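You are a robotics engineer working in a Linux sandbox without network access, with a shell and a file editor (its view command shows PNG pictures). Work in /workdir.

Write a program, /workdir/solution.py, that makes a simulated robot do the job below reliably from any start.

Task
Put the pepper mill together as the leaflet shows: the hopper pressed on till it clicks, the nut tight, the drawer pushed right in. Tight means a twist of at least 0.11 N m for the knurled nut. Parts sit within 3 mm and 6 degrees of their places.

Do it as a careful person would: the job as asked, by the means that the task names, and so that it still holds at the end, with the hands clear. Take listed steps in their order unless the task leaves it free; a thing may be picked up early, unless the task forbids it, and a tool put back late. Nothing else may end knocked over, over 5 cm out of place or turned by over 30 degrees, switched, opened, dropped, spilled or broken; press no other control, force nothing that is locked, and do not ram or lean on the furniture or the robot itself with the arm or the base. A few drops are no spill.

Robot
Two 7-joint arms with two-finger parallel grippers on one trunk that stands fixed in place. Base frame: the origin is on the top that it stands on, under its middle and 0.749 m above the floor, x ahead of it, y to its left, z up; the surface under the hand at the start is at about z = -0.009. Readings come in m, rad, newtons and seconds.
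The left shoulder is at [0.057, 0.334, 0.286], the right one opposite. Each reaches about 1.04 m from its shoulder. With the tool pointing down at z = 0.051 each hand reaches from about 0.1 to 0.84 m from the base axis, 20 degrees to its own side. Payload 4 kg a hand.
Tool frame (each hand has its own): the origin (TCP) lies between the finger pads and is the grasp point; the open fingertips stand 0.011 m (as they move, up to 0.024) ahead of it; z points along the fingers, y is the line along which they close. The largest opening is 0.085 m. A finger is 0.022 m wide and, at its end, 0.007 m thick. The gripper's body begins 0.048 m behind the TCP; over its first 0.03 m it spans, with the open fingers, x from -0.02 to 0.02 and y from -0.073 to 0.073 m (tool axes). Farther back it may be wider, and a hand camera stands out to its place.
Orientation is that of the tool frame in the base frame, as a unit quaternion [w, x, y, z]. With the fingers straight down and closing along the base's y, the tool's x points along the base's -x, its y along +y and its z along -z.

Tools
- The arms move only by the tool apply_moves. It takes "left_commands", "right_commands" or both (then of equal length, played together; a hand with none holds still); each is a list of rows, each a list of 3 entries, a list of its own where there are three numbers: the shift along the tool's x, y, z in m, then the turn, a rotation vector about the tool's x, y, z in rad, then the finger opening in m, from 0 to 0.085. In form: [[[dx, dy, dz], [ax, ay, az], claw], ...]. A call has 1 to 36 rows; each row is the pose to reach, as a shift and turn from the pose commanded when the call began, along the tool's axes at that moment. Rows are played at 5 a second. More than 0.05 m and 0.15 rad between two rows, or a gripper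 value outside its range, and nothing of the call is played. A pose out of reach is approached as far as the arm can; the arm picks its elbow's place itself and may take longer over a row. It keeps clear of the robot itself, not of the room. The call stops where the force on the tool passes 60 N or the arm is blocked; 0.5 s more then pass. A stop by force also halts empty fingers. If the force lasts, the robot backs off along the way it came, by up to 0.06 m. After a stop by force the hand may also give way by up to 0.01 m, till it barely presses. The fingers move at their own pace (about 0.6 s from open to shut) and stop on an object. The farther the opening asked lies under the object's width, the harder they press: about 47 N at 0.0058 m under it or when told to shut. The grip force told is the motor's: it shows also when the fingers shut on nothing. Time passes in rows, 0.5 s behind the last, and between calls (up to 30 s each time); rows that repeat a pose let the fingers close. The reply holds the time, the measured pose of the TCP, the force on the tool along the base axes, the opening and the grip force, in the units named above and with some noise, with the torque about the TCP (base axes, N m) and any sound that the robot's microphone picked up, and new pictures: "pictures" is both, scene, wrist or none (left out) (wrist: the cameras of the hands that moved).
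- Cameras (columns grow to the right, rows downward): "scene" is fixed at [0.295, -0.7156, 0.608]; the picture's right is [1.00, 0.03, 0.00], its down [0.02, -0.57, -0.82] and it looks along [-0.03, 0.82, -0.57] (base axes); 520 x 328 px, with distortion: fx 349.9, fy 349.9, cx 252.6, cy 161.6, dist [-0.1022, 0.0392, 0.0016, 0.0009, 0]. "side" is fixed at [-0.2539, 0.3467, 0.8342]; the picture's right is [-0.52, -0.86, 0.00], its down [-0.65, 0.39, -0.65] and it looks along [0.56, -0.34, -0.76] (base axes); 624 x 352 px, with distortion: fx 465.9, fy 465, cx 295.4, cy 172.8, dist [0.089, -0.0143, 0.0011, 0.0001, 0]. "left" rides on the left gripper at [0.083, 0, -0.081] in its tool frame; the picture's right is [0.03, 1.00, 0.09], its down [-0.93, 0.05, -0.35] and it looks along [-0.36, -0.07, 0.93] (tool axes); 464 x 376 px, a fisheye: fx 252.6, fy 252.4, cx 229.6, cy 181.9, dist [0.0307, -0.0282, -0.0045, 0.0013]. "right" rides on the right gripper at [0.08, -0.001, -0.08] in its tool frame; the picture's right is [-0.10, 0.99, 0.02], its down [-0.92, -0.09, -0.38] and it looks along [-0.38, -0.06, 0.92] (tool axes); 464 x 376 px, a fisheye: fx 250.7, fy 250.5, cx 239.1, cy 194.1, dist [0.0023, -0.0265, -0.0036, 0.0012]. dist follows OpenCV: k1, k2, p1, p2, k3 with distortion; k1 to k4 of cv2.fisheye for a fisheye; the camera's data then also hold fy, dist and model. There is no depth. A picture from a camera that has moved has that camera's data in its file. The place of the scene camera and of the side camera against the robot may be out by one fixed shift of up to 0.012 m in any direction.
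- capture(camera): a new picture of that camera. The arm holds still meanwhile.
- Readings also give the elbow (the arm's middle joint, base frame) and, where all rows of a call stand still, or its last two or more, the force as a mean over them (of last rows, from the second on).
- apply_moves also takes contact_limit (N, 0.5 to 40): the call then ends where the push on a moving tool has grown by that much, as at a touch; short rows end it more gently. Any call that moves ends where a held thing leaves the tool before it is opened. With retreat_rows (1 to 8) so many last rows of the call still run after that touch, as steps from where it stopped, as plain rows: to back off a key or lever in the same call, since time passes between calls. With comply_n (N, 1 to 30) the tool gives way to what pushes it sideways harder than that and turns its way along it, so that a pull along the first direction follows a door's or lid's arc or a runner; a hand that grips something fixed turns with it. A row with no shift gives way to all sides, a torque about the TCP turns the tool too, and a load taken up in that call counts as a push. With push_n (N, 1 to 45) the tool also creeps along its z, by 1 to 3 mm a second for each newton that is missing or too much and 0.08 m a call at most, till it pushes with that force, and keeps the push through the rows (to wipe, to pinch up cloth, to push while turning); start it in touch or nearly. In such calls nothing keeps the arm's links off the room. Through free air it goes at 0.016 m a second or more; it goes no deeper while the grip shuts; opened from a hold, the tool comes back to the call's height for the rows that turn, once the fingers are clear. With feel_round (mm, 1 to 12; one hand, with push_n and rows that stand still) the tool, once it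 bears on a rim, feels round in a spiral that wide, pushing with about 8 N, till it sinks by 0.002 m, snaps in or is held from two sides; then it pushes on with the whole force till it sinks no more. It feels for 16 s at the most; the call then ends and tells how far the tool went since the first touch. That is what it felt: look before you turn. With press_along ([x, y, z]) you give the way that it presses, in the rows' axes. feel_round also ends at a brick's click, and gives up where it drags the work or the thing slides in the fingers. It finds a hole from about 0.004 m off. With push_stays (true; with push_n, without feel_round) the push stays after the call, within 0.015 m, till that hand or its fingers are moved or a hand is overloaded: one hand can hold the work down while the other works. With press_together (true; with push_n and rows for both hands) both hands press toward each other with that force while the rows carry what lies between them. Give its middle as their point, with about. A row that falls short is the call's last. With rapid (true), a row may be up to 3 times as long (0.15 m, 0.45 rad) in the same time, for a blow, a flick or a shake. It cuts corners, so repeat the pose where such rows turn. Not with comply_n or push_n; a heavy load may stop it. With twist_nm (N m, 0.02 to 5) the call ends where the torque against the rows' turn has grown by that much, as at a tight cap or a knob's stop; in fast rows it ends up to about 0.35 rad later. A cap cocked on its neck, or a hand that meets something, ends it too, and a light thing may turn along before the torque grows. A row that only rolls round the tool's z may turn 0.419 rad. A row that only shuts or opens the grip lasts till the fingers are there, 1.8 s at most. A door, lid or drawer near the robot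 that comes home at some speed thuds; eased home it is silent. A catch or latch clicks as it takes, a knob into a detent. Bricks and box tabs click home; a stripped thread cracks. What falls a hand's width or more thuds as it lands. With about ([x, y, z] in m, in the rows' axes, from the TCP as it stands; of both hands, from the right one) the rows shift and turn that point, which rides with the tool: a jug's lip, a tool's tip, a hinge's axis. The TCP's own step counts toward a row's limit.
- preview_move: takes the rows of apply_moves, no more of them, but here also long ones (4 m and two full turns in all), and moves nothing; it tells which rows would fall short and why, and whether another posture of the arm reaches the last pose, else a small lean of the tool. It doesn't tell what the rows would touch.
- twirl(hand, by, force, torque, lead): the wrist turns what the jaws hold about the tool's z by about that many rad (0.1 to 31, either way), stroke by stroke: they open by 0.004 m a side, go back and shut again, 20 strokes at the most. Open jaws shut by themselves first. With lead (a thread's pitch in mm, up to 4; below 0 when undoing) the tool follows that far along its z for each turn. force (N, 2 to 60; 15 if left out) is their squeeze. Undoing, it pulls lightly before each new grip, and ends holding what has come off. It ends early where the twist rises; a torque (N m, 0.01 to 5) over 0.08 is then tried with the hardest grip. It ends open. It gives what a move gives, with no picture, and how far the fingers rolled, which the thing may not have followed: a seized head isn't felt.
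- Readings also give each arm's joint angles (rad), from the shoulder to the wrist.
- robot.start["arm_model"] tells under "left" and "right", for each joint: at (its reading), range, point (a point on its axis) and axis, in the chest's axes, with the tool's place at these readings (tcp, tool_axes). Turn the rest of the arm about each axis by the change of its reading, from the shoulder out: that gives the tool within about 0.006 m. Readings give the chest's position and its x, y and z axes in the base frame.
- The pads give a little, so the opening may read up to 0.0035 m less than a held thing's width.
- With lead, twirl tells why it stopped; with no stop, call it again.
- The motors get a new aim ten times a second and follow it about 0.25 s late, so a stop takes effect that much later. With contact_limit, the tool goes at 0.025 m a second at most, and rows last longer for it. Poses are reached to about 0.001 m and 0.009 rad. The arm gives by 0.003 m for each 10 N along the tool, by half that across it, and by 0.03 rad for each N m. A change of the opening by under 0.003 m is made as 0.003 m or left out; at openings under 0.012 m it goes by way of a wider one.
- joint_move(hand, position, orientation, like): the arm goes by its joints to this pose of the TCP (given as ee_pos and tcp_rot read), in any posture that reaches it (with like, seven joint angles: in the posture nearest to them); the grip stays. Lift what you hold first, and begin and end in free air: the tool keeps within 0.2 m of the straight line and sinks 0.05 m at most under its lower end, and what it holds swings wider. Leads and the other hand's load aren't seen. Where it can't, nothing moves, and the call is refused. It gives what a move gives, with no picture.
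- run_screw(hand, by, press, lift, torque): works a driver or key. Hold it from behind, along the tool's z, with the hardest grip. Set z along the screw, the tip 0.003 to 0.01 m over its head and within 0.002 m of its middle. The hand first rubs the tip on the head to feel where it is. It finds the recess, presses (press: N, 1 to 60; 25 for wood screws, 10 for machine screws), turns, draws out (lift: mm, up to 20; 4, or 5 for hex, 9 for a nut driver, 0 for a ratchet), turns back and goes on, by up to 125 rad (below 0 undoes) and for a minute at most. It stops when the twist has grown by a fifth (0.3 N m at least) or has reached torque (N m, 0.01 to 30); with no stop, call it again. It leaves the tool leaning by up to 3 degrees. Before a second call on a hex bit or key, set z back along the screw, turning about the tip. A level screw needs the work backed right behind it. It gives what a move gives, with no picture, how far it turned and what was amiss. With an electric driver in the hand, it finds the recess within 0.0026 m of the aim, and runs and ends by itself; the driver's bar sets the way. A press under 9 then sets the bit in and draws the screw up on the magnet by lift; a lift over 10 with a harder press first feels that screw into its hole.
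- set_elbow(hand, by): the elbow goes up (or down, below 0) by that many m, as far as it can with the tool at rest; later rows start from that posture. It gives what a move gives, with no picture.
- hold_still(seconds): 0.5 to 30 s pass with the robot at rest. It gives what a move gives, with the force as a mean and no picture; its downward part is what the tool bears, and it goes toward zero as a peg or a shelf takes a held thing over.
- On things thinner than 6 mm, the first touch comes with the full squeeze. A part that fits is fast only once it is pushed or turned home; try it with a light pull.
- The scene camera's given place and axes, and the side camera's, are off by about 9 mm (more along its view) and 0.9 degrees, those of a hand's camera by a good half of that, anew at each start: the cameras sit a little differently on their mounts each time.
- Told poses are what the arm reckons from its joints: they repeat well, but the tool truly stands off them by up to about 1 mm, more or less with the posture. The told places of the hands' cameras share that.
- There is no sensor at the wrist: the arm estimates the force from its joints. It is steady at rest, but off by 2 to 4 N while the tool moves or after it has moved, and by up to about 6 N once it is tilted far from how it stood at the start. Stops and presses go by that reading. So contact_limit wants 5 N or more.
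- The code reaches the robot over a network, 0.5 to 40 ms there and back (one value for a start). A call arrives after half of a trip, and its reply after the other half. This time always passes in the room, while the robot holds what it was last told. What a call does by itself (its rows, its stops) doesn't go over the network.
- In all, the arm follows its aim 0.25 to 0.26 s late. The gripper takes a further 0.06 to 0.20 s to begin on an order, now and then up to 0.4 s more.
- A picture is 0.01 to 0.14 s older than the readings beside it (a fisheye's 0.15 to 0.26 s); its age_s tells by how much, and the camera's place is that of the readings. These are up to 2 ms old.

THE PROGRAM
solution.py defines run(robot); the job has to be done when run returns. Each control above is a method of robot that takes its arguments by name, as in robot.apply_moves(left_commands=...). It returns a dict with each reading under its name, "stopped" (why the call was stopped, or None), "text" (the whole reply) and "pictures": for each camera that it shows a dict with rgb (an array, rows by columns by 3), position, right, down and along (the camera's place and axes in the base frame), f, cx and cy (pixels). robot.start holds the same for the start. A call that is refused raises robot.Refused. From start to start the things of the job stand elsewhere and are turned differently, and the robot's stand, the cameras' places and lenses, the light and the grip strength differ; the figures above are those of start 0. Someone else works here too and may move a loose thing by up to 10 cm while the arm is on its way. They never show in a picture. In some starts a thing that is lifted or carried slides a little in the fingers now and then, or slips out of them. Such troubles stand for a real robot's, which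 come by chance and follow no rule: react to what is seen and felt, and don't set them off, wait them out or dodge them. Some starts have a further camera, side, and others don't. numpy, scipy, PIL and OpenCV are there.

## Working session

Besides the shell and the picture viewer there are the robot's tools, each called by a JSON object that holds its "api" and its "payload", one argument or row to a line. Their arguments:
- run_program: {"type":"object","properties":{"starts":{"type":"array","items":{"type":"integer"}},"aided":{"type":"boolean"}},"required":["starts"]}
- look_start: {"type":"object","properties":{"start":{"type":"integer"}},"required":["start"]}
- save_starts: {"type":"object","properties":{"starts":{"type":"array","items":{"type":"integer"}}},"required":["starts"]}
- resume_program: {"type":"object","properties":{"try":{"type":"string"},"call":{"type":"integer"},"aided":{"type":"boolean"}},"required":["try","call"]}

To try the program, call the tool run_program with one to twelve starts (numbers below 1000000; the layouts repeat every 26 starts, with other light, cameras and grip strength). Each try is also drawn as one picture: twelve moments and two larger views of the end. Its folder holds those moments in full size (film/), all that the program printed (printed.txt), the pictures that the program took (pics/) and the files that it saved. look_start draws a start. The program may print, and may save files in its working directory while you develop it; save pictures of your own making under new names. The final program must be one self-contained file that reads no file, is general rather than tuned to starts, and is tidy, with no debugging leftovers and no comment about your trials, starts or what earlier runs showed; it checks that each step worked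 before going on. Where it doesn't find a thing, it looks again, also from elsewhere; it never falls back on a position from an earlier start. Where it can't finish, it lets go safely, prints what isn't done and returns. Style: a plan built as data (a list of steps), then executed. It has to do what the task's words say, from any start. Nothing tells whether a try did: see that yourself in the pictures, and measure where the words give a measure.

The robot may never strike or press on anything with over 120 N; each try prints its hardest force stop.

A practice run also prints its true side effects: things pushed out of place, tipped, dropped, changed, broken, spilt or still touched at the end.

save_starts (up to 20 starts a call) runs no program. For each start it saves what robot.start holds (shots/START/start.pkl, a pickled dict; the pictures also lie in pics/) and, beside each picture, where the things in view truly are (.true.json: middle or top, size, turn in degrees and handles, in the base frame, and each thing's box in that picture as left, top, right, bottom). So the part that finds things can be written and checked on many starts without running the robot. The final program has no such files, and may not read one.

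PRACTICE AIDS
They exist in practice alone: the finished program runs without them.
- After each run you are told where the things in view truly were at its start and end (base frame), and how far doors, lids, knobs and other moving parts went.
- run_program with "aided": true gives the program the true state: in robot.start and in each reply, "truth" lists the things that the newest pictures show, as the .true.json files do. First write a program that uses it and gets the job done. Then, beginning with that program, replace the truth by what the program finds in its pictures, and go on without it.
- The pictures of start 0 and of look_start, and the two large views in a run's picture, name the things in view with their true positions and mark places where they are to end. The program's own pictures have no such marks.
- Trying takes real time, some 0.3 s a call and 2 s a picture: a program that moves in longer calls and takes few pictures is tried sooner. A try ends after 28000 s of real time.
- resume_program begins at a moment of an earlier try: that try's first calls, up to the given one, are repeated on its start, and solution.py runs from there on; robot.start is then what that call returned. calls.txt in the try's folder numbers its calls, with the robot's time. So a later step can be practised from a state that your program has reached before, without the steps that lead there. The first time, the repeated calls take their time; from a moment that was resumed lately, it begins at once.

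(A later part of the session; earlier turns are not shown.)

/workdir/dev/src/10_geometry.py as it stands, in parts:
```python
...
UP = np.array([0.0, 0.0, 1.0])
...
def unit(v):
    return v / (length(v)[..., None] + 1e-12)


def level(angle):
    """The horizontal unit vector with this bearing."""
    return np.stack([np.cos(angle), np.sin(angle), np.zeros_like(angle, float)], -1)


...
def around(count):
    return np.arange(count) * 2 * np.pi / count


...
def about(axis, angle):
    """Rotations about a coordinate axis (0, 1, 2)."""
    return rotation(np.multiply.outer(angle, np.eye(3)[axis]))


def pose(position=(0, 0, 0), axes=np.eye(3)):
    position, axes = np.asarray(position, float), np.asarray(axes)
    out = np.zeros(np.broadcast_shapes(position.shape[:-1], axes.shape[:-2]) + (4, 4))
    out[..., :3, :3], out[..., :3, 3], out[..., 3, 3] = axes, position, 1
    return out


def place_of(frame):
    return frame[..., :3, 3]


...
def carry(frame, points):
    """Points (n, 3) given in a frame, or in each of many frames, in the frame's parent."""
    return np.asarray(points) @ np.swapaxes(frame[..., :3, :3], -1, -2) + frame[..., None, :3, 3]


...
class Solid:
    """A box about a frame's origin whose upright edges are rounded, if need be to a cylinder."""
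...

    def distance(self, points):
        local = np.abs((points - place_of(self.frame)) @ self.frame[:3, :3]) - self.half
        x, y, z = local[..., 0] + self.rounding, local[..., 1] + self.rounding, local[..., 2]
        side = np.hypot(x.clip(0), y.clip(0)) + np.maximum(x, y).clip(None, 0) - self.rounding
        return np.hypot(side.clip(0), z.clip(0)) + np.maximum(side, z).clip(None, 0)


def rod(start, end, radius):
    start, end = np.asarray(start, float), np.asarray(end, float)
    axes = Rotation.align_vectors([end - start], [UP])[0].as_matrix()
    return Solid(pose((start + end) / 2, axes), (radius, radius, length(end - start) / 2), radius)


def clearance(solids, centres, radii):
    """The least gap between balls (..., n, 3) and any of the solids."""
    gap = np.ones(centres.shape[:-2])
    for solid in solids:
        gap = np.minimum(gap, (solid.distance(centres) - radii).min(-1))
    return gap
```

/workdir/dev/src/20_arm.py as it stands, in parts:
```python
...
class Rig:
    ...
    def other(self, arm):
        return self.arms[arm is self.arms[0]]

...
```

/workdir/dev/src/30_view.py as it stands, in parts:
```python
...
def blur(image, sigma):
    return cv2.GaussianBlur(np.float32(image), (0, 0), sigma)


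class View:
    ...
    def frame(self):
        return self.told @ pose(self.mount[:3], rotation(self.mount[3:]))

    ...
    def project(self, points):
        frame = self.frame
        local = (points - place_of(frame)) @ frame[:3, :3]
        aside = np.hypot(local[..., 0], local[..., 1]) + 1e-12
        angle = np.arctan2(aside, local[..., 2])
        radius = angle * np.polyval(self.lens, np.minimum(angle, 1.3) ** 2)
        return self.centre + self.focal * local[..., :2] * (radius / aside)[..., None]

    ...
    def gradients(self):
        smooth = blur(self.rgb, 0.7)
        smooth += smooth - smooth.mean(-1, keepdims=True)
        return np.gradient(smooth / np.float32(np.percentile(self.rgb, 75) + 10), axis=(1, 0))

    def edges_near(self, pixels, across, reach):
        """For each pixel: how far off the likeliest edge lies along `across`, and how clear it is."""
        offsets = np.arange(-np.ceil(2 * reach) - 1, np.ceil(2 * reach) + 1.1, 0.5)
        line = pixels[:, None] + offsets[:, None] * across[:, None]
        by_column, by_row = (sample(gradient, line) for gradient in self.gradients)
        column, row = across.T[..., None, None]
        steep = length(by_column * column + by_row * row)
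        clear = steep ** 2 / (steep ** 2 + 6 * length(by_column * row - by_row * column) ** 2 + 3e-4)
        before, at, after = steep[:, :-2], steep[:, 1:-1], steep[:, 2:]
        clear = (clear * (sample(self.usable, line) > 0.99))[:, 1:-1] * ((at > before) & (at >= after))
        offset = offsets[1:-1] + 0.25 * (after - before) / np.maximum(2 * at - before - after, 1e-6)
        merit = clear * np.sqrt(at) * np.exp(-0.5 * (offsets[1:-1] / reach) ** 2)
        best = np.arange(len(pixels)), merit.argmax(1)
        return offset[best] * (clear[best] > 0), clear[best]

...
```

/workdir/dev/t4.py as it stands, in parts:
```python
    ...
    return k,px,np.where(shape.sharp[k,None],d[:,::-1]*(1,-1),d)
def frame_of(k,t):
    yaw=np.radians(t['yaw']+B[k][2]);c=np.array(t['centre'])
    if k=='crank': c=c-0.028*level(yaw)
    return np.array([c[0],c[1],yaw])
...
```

View /tmp/m.png

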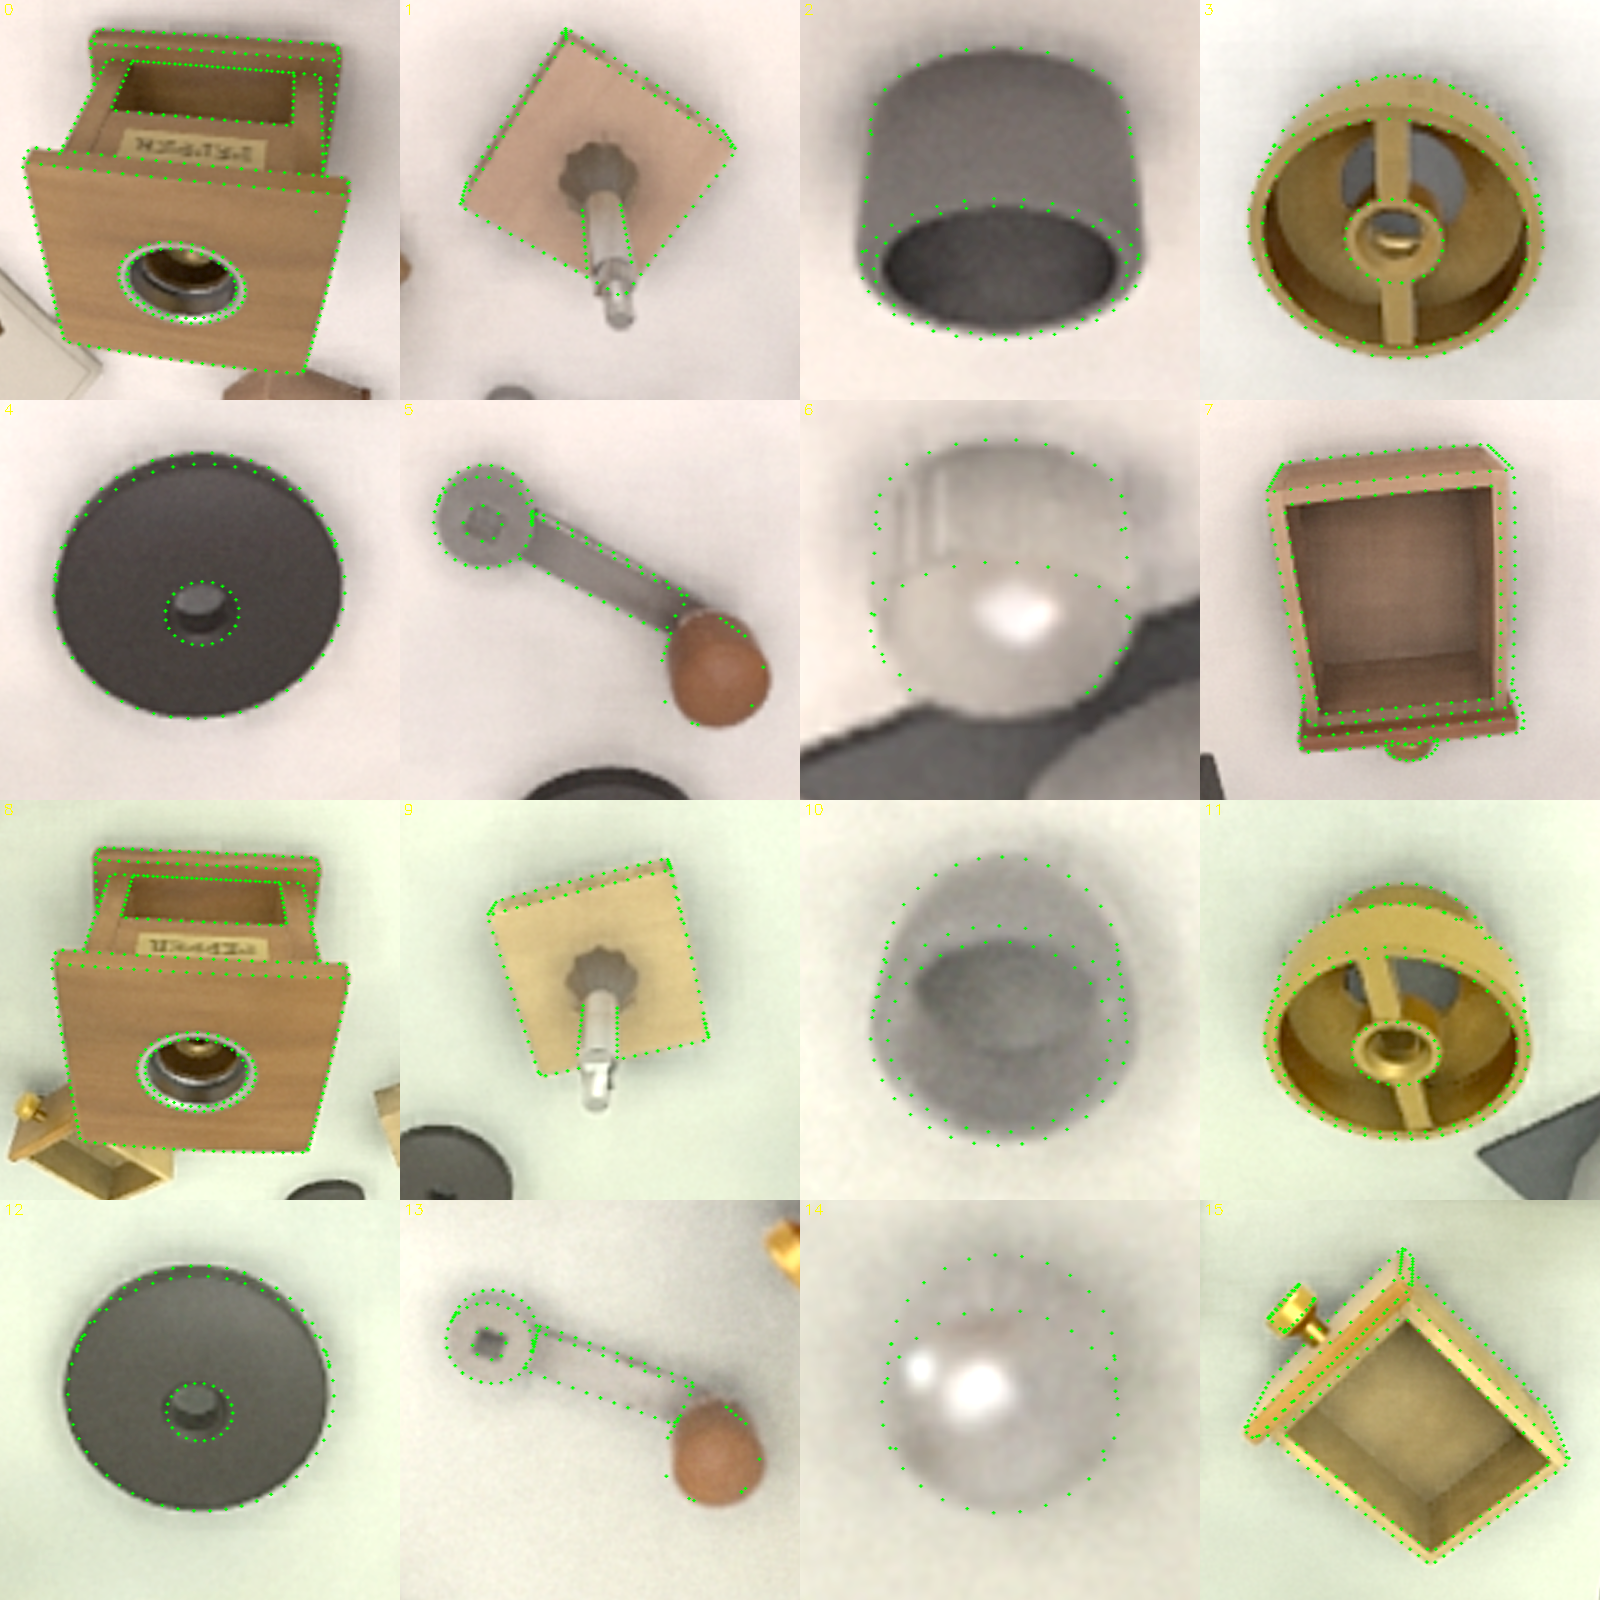

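```bash
cd /workdir && cat > dev/src/40_shapes.py <<'E'


# ---------------------------------------------------------------------------- edge models

MM = 0.001


class Shape:
    """Solids, points of their sharp edges (each with the edge's direction) and rings of points
    on their round faces (each with its normal)."""

    def __init__(self, solids=(), edges=(), rings=()):
        self.solids = list(solids)
        self.edges, self.rings = np.reshape(edges, (-1, 2, 3)), np.reshape(rings, (-1, 60, 2, 3))

    def __add__(self, other):
        return Shape(self.solids + other.solids, np.vstack([self.edges, other.edges]),
                     np.vstack([self.rings, other.rings]))

    def at(self, x=0, z=0, axes=np.eye(3)):
        shift = np.array([(x, 0, z), (0, 0, 0)]) * MM
        return Shape([solid.moved(pose(shift[0], axes)) for solid in self.solids],
                     self.edges @ axes.T + shift, self.rings @ axes.T + shift)

    def outline(self, eye):
        """The points that show as edges from this eye, their directions, and which are sharp."""
        facing = ((eye - self.rings[:, :, 0]) * self.rings[:, :, 1]).sum(-1) > 0
        marks = np.vstack([self.edges, self.rings[facing != np.roll(facing, 1, 1)]])
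        shown = np.nonzero(in_sight(marks[:, 0], eye, self.solids))[0]
        return marks[shown, 0], marks[shown, 1], shown < len(self.edges)


def in_sight(points, eye, solids, reach=0.12):
    ray = points[:, None] + unit(eye - points)[:, None] * np.geomspace(MM, reach, 30)[:, None]
    return clearance(solids, ray, 0) > -0.0004


def box(xs, width, zs):
    """A box, in mm; with no depth or no height, a rectangle drawn on another shape."""
    low, high = np.array([xs, (-width / 2, width / 2), zs]).T * MM
    size, edges = high - low, []
    for axis in np.nonzero(size)[0]:
        count = int(size[axis] / 0.004) + 1
        shares = [(0, 1) if extent else (0,) for extent in size]
        shares[axis] = (np.arange(count) + 0.5) / count
        edges += [(low + size * share, np.eye(3)[axis]) for share in itertools.product(*shares)]
    return Shape([Solid(pose(low + size / 2), size / 2)] if size.all() else [], edges)


def circle(radius, z):
    turn = around(int(14 + 1.2 * radius))
    return Shape(edges=np.stack([(radius * level(turn) + z * UP) * MM, level(turn + np.pi / 2)], 1))


def turned(*profile):
    """The round faces of a turned part; its profile is given as (radius, z) in mm, going up."""
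    solids, rings, outward = [], [], level(around(60))
    for (r0, z0), (r1, z1) in zip(profile, profile[1:]):
        solids.append(rod(z0 * MM * UP, z1 * MM * UP, min(r0, r1) * MM))
        count = int(np.hypot(r1 - r0, z1 - z0) / 3) + 1
        for share in (np.arange(count) + 0.5) / count:
            points = (r0 + share * (r1 - r0)) * outward + (z0 + share * (z1 - z0)) * UP
            rings.append(np.stack([points * MM, unit((z1 - z0) * outward + (r0 - r1) * UP)], 1))
    return Shape(solids, rings=rings)


def drum(radius, z0, z1):
    return turned((radius, z0), (radius, z1)) + circle(radius, z0) + circle(radius, z1)


def dome(radius, z0, z1):
    arc = np.linspace(0, 1.2, 6)
    return turned(*zip(radius * np.cos(arc), z0 + (z1 - z0) * np.sin(arc)))
E
python - <<'E'
s=open('dev/src/10_geometry.py').read()
s=s.replace('''    def distance(self''','''    def moved(self, frame, scale=1.0):
        return Solid(frame @ pose(place_of(self.frame) * scale, self.frame[:3, :3]),
                     np.multiply(self.half, scale), self.rounding * scale)

    def distance(self''')
open('dev/src/10_geometry.py','w').write(s)
s=open('dev/t4.py').read()
a=s.index("B={");b=s.index("def frame_of")
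s=s[:a]+'''B={
'case':(lambda w,wt,h,tp,b,ow,oh,ro,ri,zc,bp:box((-w,w),2*w,(0,bp))+box((-wt,wt),2*wt,(h-tp,h))+box((-b,b),2*b,(bp,h-tp))+box((b,b),ow,(bp,oh))+circle(ro,zc)+circle(ri,zc),[47,45,80.3,7,39.2,59,44,20.5,17.4,80.5,10.5],-90),
'block':(lambda w,h,r,z1,z2:box((-w,w),2*w,(0,h))+turned((r,z1),(r,z2)),[29.5,19.8,5,42,77],0),
'ring':(lambda r,h,ri:drum(r,0,h)+circle(ri,h),[16.3,19.5,13.5],0),
'hopper':(lambda r,h,z1,ri,rh,rf,zf:drum(r,z1,h)+circle(ri,h)+circle(rh,h)+drum(rf,0,zf),[28.5,33,20,25.6,9.5,22,8],0),
'lid':(lambda r,h,rh,zh:drum(r,0,h)+circle(rh,zh),[28.5,6.5,6.5,11],0),
'crank':(lambda r,h,sq,aw,ah,kx,kr,kz,kt,k0:drum(r,0,h)+box((-sq,sq),2*sq,(h,h))+box((10,49),aw,(0,ah))+(turned((k0,8),(kr,kz))+dome(kr,kz,kt)).at(kx),[10.5,8,3.8,11,4.5,56,10.9,23,33,7],0),
'nut':(lambda r,h,t:drum(r,0,h)+dome(r-0.5,h,t),[10.8,12.3,18],0),
'drawer':(lambda x0,x1,w,h,t,pw,ph,pt,kx,kr,kz:box((x0,x1),w,(0,h))+box((x0+t,x1-t),w-2*t,(h,h))+box((x1,x1+pt),pw,(0,ph))+drum(kr,kx,45).at(0,kz,about(1,np.pi/2)),[-45,24.5,57.5,31.5,4,62.5,35.8,5.4,39.2,7.3,18.5],-90),
}
def outline(shape,frame,view):
    eye=carry(np.linalg.inv(frame),[view.place])[0]
    facing = ((eye - shape.rings[:, :, 0]) * shape.rings[:, :, 1]).sum(-1) > 0
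    k=np.nonzero(np.r_[np.ones(len(shape.edges)),(facing != np.roll(facing, 1, 1)).ravel()])[0]
    M=np.vstack([shape.edges,shape.rings.reshape(-1,2,3)])
    k=k[in_sight(M[k,0],eye,shape.solids)]
    px=view.project(carry(frame,M[k,0]));d=unit(view.project(carry(frame,M[k,0]+1e-4*M[k,1]))-px)
    return k,px,np.where((k<len(shape.edges))[:,None],d[:,::-1]*(1,-1),d)
Shape.points=property(lambda s:np.vstack([s.edges,s.rings.reshape(-1,2,3)])[:,0])
'''+s[b:]
open('dev/t4.py','w').write(s)
E
export OMP_NUM_THREADS=1; (python dev/t4.py 1 17 20 10 9 3 22 5 11 & python dev/t4.py 1 1 2 4 6 7 8 13 15 > /tmp/o; wait; cat /tmp/o)
```

```text
17 dm [ 0.5  0.7 -3.7 -0.3 -0.8 -0.5 -0.8  0.9 -3.8 -1.3  1.   1.1] case(0.7,0.2,0|0.61) block(0.3,0.4,-0|0.65) ring(0.1,0.3,-0|0.39) hopper(0.6,-0.2,0|0.72) lid(0.6,0.8,0|0.65) crank(2.7,0.0,-1|0.47) nut(0.8,1.8,-0|0.38) drawer(0.8,-0.2,-0|0.38)
20 dm [-0.5  0.6 -1.4  0.5  0.7  0.4  0.2 -0.  -1.2 -0.8 -0.4 -0.2] case(-0.4,0.7,0|0.66) block(-0.7,-0.3,0|0.60) ring(-0.1,-0.3,-0|0.31) hopper(0.5,1.1,0|0.49) lid(0.1,1.3,-0|0.49) crank(0.6,0.5,-0|0.53) nut(0.5,0.7,-0|0.40) drawer(0.1,0.9,0|0.45)
10 dm [ 0.7  2.8 -7.1  0.9 -0.1  0.8 -0.8  2.3 -6.8 -0.4  0.5  0.5] case(-0.5,0.1,-1|0.59) block(0.2,-0.6,0|0.67) ring(-0.6,0.5,-0|0.51) hopper(0.2,-0.5,0|0.52) lid(-0.2,0.0,0|0.54) crank(-0.6,0.4,-0|0.59) nut(-0.2,-0.6,-0|0.39) drawer(-0.8,0.5,0|0.62)
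9 dm [-0.9  0.6 -1.9  0.   1.3  1.1 -1.   0.1 -1.6 -0.9  1.4  0.6] case(0.1,0.2,-0|0.61) block(-1.5,-0.0,-0|0.71) ring(0.5,-0.6,-0|0.44) hopper(0.7,-0.8,-0|0.65) lid(-0.9,0.4,0|0.59) crank(0.5,-0.6,0|0.43) nut(-1.4,-0.3,-0|0.47) drawer(-0.6,-1.3,-0|0.58)
3 dm [ 0.2  1.4 -3.6  0.1 -0.2 -0.  -0.5  1.3 -3.5  0.   0.6  0.5] case(-0.6,-0.1,-0|0.59) block(-0.2,-0.1,-0|0.71) ring(0.1,0.2,-0|0.47) hopper(-0.3,-0.6,0|0.70) lid(1.1,1.1,-0|0.69) crank(2.3,0.1,-0|0.52) nut(0.7,-1.1,0|0.38) drawer(0.2,0.9,0|0.54)
22 dm [ 0.4 -0.4  1.2 -0.2 -0.5 -0.2 -0.4 -0.6  1.2 -0.3  0.6  0.7] case(0.1,-0.4,0|0.56) block(-0.3,0.2,-0|0.64) ring(-0.4,-0.9,-0|0.49) hopper(0.1,-0.3,0|0.66) lid(-0.0,0.1,0|0.67) crank(-1.1,-0.1,-0|0.55) nut(-0.3,0.3,-0|0.33) drawer(0.5,-0.8,-0|0.53)
5 dm [-0.2  0.8 -0.6  0.8  0.6  0.8 -0.1  0.1 -0.9 -0.6 -0.   0.1] case(-0.1,-0.4,0|0.62) block(0.7,-0.9,-0|0.55) ring(-0.5,-1.0,0|0.61) hopper(1.9,0.4,0|0.48) lid(2.4,-0.6,0|0.60) crank(0.5,-0.4,-0|0.47) nut(1.1,1.4,-0|0.44) drawer(0.6,1.4,-0|0.58)
11 dm [-0.8 -0.3 -2.2 -2.2  1.3 -0.3 -0.9  0.3 -2.3 -0.9  1.5  0.3] case(-0.2,0.4,0|0.62) block(1.0,-0.2,-0|0.60) ring(-0.1,-0.8,-0|0.48) hopper(0.6,-0.5,0|0.71) lid(0.6,0.2,0|0.62) crank(-0.1,0.4,-1|0.48) nut(0.8,-0.4,-0|0.47) drawer(1.2,0.8,0|0.64)
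case [45.9, 44.9, 79.9, 7.3, 38.9, 59.6, 42.6, 20.4, 17.4, 79.5, 11.1] [0.1, 0.1, 0.4, 0.1, 0.1, 0.3, 0.4, 0.1, 0.1, 0.4, 0.4]
block [29.4, 19.6, 4.9, 42.0, 76.9] [0.1, 0.7, 0.2, 0.1, 0.1]
ring [15.9, 19.7, 13.4] [0.2, 0.6, 0.2]
hopper [28.3, 33.3, 19.6, 25.4, 9.4, 22.0, 8.0] [0.1, 0.9, 0.7, 0.1, 0.1, 0.7, 0.5]
lid [28.4, 5.6, 6.7, 10.8] [0.3, 0.7, 0.2, 0.7]
crank [10.3, 8.4, 3.6, 10.6, 4.0, 56.2, 11.1, 23.6, 33.6, 8.0] [0.1, 0.4, 0.0, 0.6, 0.7, 0.6, 0.2, 0.5, 0.2, 1.0]
nut [11.0, 12.0, 18.0] [0.1, 0.9, 0.2]
drawer [-44.2, 24.4, 56.8, 31.1, 4.0, 61.8, 35.6, 5.4, 39.1, 7.3, 18.6] [0.6, 0.3, 0.3, 0.5, 0.1, 0.5, 1.0, 0.3, 0.2, 0.3, 0.4]
1 dm [-0.6  0.3 -0.8  0.4  1.   0.5 -0.1 -0.3 -0.7 -0.7 -0.2  1.3] case(-0.2,0.5,-1|0.53) block(0.3,-0.3,0|0.66) ring(0.2,-0.2,-0|0.41) hopper(0.3,1.0,0|0.53) lid(0.5,0.6,0|0.57) crank(1.6,-0.1,-0|0.53) nut(0.2,1.0,-0|0.31) drawer(-0.3,0.7,0|0.54)
2 dm [-0.1  0.6 -2.3  0.   0.3 -0.1 -0.7  1.1 -2.1  0.5  1.3  0.7] case(0.2,0.1,0|0.64) block(-0.5,0.0,0|0.67) ring(-0.1,-0.6,0|0.54) hopper(-0.9,-0.8,0|0.65) lid(-1.0,0.6,0|0.51) crank(0.4,-0.3,-0|0.48) nut(-0.6,-0.6,-0|0.41) drawer(-1.2,0.0,0|0.58)
4 dm [-0.9 -0.3  2.2  1.   1.4  0.7 -0.7 -0.5  2.  -0.2  1.2 -0. ] case(-0.3,-0.2,-0|0.62) block(0.8,0.9,-0|0.60) ring(1.4,0.2,-0|0.51) hopper(-0.5,-0.1,0|0.61) lid(0.4,0.3,0|0.65) crank(0.5,-0.2,0|0.52) nut(-0.2,-0.3,-0|0.50) drawer(-0.4,0.8,0|0.64)
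6 dm [-0.3  0.3 -2.  -0.5  0.8 -0.1  0.6  1.7 -2.9  2.3 -1.1 -1.1] case(1.2,0.3,0|0.58) block(0.7,0.6,-0|0.49) ring(0.6,-0.2,-0|0.42) hopper(0.1,-0.1,0|0.71) lid(1.2,-0.3,-0|0.47) crank(3.0,0.8,1|0.37) nut(-0.2,-0.7,-0|0.42) drawer(-0.1,-1.6,-0|0.53)
7 dm [ 0.   0.7 -0.5  1.1  0.2 -0.9 -1.  -0.2 -0.8 -0.8  2.   1. ] case(-0.3,0.3,0|0.63) block(0.2,0.6,0|0.53) ring(-0.8,0.1,-0|0.30) hopper(-0.5,0.6,0|0.71) lid(-0.3,0.9,0|0.49) crank(-0.2,-0.4,-0|0.42) nut(-0.4,0.1,0|0.27) drawer(-0.3,1.6,0|0.60)
8 dm [-1.1  1.3 -4.6  0.7  2.2  0.9 -1.3  1.3 -4.3 -1.1  2.   1.3] case(0.1,1.0,0|0.47) block(-0.4,-0.5,-0|0.48) ring(0.5,0.8,-0|0.43) hopper(0.1,-0.4,0|0.63) lid(-0.7,0.2,0|0.67) crank(-0.7,-0.2,0|0.50) nut(-0.3,0.0,-0|0.38) drawer(-0.2,0.1,0|0.65)
13 dm [ 0.2 -1.1 -0.4 -2.5 -0.2 -0.2 -0.1  0.2  0.   0.3 -0.1  0.4] case(0.6,0.1,-0|0.63) block(-0.1,-0.4,0|0.57) ring(0.4,0.7,-0|0.49) hopper(-0.2,0.9,0|0.61) lid(-0.3,0.1,0|0.69) crank(0.7,-0.4,-0|0.50) nut(-0.3,1.5,-0|0.31) drawer(0.1,0.1,-0|0.69)
15 dm [-0.5  1.7 -4.8 -0.2  1.3  0.4 -0.8  1.3 -4.8 -0.3  1.2  1.6] case(-0.8,0.4,0|0.63) block(-0.1,0.2,0|0.56) ring(0.3,0.2,-0|0.43) hopper(-0.1,-0.2,0|0.62) lid(0.0,0.6,0|0.60) crank(-0.4,0.1,0|0.49) nut(-0.9,-0.0,-0|0.27) drawer(-1.4,0.0,-0|0.58)
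case [45.9, 44.8, 79.7, 7.2, 38.8, 59.3, 42.5, 20.3, 17.3, 79.5, 10.3] [0.3, 0.1, 0.3, 0.3, 0.2, 0.2, 0.6, 0.1, 0.1, 0.4, 0.5]
block [29.3, 19.6, 4.9, 41.9, 76.8] [0.2, 0.8, 0.2, 0.1, 0.1]
ring [15.9, 19.8, 13.4] [0.2, 0.6, 0.1]
hopper [28.4, 33.0, 19.8, 25.4, 9.5, 22.4, 8.0] [0.1, 0.7, 1.6, 0.1, 0.1, 0.7, 0.3]
lid [28.3, 6.2, 6.8, 10.8] [0.1, 0.7, 0.3, 0.6]
crank [10.2, 8.3, 3.6, 10.6, 3.1, 56.5, 11.0, 23.5, 33.4, 8.4] [0.1, 0.7, 0.0, 0.4, 0.9, 0.5, 0.3, 0.6, 0.5, 0.8]
nut [10.9, 11.3, 18.0] [0.2, 0.6, 0.1]
drawer [-44.1, 24.4, 56.5, 30.9, 3.9, 62.0, 35.3, 5.4, 39.1, 7.2, 18.1] [0.5, 0.2, 0.4, 0.5, 0.1, 0.6, 0.6, 0.3, 0.2, 0.3, 0.5]
```

```bash
cd /workdir && python - <<'E'
s=open('dev/src/30_view.py').read()
a=s.index("        smooth = blur(self.rgb, 0.7)");b=s.index("    def edges_near")
s=s[:a]+'''        light = blur((self.rgb / (np.percentile(self.rgb, 75) + 10)) ** 2, 0.7)
        gain = 0.5 / np.sqrt(blur(light.mean(-1), 4) + 0.02)[..., None]
        vivid = 2 * light - light.mean(-1, keepdims=True)
        return [gain * gradient for gradient in np.gradient(vivid, axis=(1, 0))]

'''+s[b:]
open('dev/src/30_view.py','w').write(s)
s=open('dev/t4.py').read()
s=s.replace("c=c-0.028*level(yaw)","c=c-(t['size'][0]-t['size'][1])/2*level(yaw)")
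open('dev/t4.py','w').write(s)
E
export OMP_NUM_THREADS=1; (python dev/t4.py 1 17 20 10 9 3 22 5 11 | cut -c1-200 & python dev/t4.py 1 1 2 4 6 7 8 13 15 |tail -8 > /tmp/o; wait; cat /tmp/o)
```

```text
17 dm [ 0.5  0.7 -3.8 -0.3 -0.8 -0.5 -0.8  0.9 -3.8 -1.3  1.   1.1] case(0.7,0.2,0|0.61) block(0.3,0.4,-0|0.64) ring(0.1,0.3,-0|0.39) hopper(0.6,-0.2,0|0.71) lid(0.6,0.8,0|0.63) crank(1.7,-0.2,-0|0.48
20 dm [-0.5  0.6 -1.3  0.5  0.7  0.4  0.2 -0.1 -1.2 -0.9 -0.3 -0.2] case(-0.4,0.7,0|0.67) block(-0.7,-0.3,0|0.58) ring(0.0,-0.3,-0|0.32) hopper(0.6,1.2,0|0.48) lid(0.2,1.2,-0|0.49) crank(0.9,-0.5,-0|0
10 dm [ 0.8  2.9 -7.2  0.9 -0.1  0.9 -0.8  2.4 -6.9 -0.3  0.5  0.5] case(-0.5,0.1,-1|0.58) block(0.2,-0.6,0|0.64) ring(-0.6,0.6,-0|0.49) hopper(0.3,-0.5,0|0.53) lid(-0.2,0.0,0|0.53) crank(-0.2,-0.5,-0
9 dm [-0.9  0.7 -1.9  0.2  1.3  1.1 -1.   0.2 -1.7 -0.8  1.4  0.6] case(0.1,0.2,-0|0.62) block(-1.5,-0.1,-0|0.67) ring(0.5,-0.6,-0|0.42) hopper(0.7,-0.8,-0|0.65) lid(-0.9,0.4,0|0.59) crank(0.5,-0.6,0|
3 dm [ 0.2  1.5 -3.6  0.2 -0.2 -0.  -0.5  1.4 -3.6 -0.   0.6  0.5] case(-0.6,-0.1,-0|0.59) block(0.0,-0.3,-0|0.70) ring(0.1,0.2,-0|0.46) hopper(-0.3,-0.6,0|0.68) lid(1.1,1.1,-0|0.67) crank(0.8,0.1,-0|
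22 dm [ 0.4 -0.4  1.1 -0.2 -0.5 -0.2 -0.4 -0.6  1.1 -0.4  0.5  0.7] case(0.1,-0.4,0|0.55) block(-0.3,0.0,0|0.61) ring(-0.4,-1.0,-0|0.49) hopper(0.1,-0.4,0|0.67) lid(-0.0,0.1,-0|0.65) crank(-1.1,-0.1,-
5 dm [-0.2  0.8 -0.6  0.8  0.6  0.8 -0.1  0.1 -0.9 -0.6  0.   0.1] case(-0.1,-0.4,0|0.62) block(0.7,-0.9,-0|0.53) ring(-0.5,-1.0,0|0.60) hopper(1.9,0.4,0|0.48) lid(2.4,-0.5,-0|0.60) crank(0.5,-0.5,-0|
11 dm [-0.8 -0.3 -2.2 -2.2  1.3 -0.3 -0.9  0.3 -2.3 -0.9  1.5  0.3] case(-0.2,0.4,0|0.62) block(1.0,-0.2,-0|0.57) ring(-0.1,-0.8,-0|0.47) hopper(0.6,-0.5,0|0.71) lid(0.6,0.2,0|0.62) crank(0.9,-0.7,-1|
case [46.1, 44.9, 80.1, 7.3, 39.0, 59.6, 42.9, 20.3, 17.6, 79.6, 11.3] [0.1, 0.1, 0.4, 0.1, 0.1, 0.3, 0.4, 0.1, 0.1, 0.4, 0.4]
block [29.5, 19.6, 4.9, 42.0, 77.0] [0.1, 0.7, 0.2, 0.1, 0.1]
ring [16.0, 19.9, 13.4] [0.2, 0.6, 0.3]
hopper [28.3, 33.5, 19.8, 25.5, 9.3, 21.9, 8.0] [0.1, 0.9, 0.7, 0.1, 0.1, 0.7, 0.5]
lid [28.5, 5.4, 6.8, 11.1] [0.3, 0.7, 0.2, 0.7]
crank [10.3, 8.5, 3.7, 10.5, 4.2, 56.7, 11.4, 23.5, 33.8, 9.0] [0.1, 0.4, 0.0, 0.6, 0.7, 0.4, 0.3, 0.6, 0.2, 0.5]
nut [11.1, 12.1, 18.0] [0.2, 0.9, 0.2]
drawer [-44.3, 24.3, 56.9, 31.3, 4.0, 62.0, 36.0, 5.3, 39.0, 7.5, 18.5] [0.6, 0.5, 0.3, 0.5, 0.1, 0.4, 1.0, 0.4, 0.3, 0.3, 0.4]
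case [46.0, 44.8, 79.9, 7.2, 38.9, 59.3, 42.8, 20.2, 17.5, 79.5, 10.5] [0.3, 0.1, 0.4, 0.3, 0.2, 0.2, 0.5, 0.1, 0.1, 0.4, 0.5]
block [29.4, 19.8, 4.8, 42.0, 76.9] [0.2, 0.8, 0.2, 0.1, 0.2]
ring [16.0, 19.8, 13.4] [0.2, 0.6, 0.1]
hopper [28.4, 33.2, 20.0, 25.4, 9.4, 22.1, 8.0] [0.1, 0.7, 1.6, 0.1, 0.1, 0.5, 0.2]
lid [28.4, 6.3, 6.9, 10.8] [0.1, 0.7, 0.3, 0.7]
crank [10.2, 8.4, 3.8, 10.6, 3.2, 56.6, 11.2, 23.5, 33.3, 8.5] [0.1, 0.8, 0.0, 0.4, 1.0, 0.5, 0.3, 0.4, 0.4, 0.8]
nut [10.9, 11.3, 18.0] [0.2, 0.6, 0.1]
drawer [-44.2, 24.4, 56.5, 31.0, 3.9, 62.1, 35.4, 5.2, 39.0, 7.4, 18.2] [0.5, 0.3, 0.4, 0.6, 0.1, 0.6, 0.7, 0.4, 0.2, 0.3, 0.4]
```

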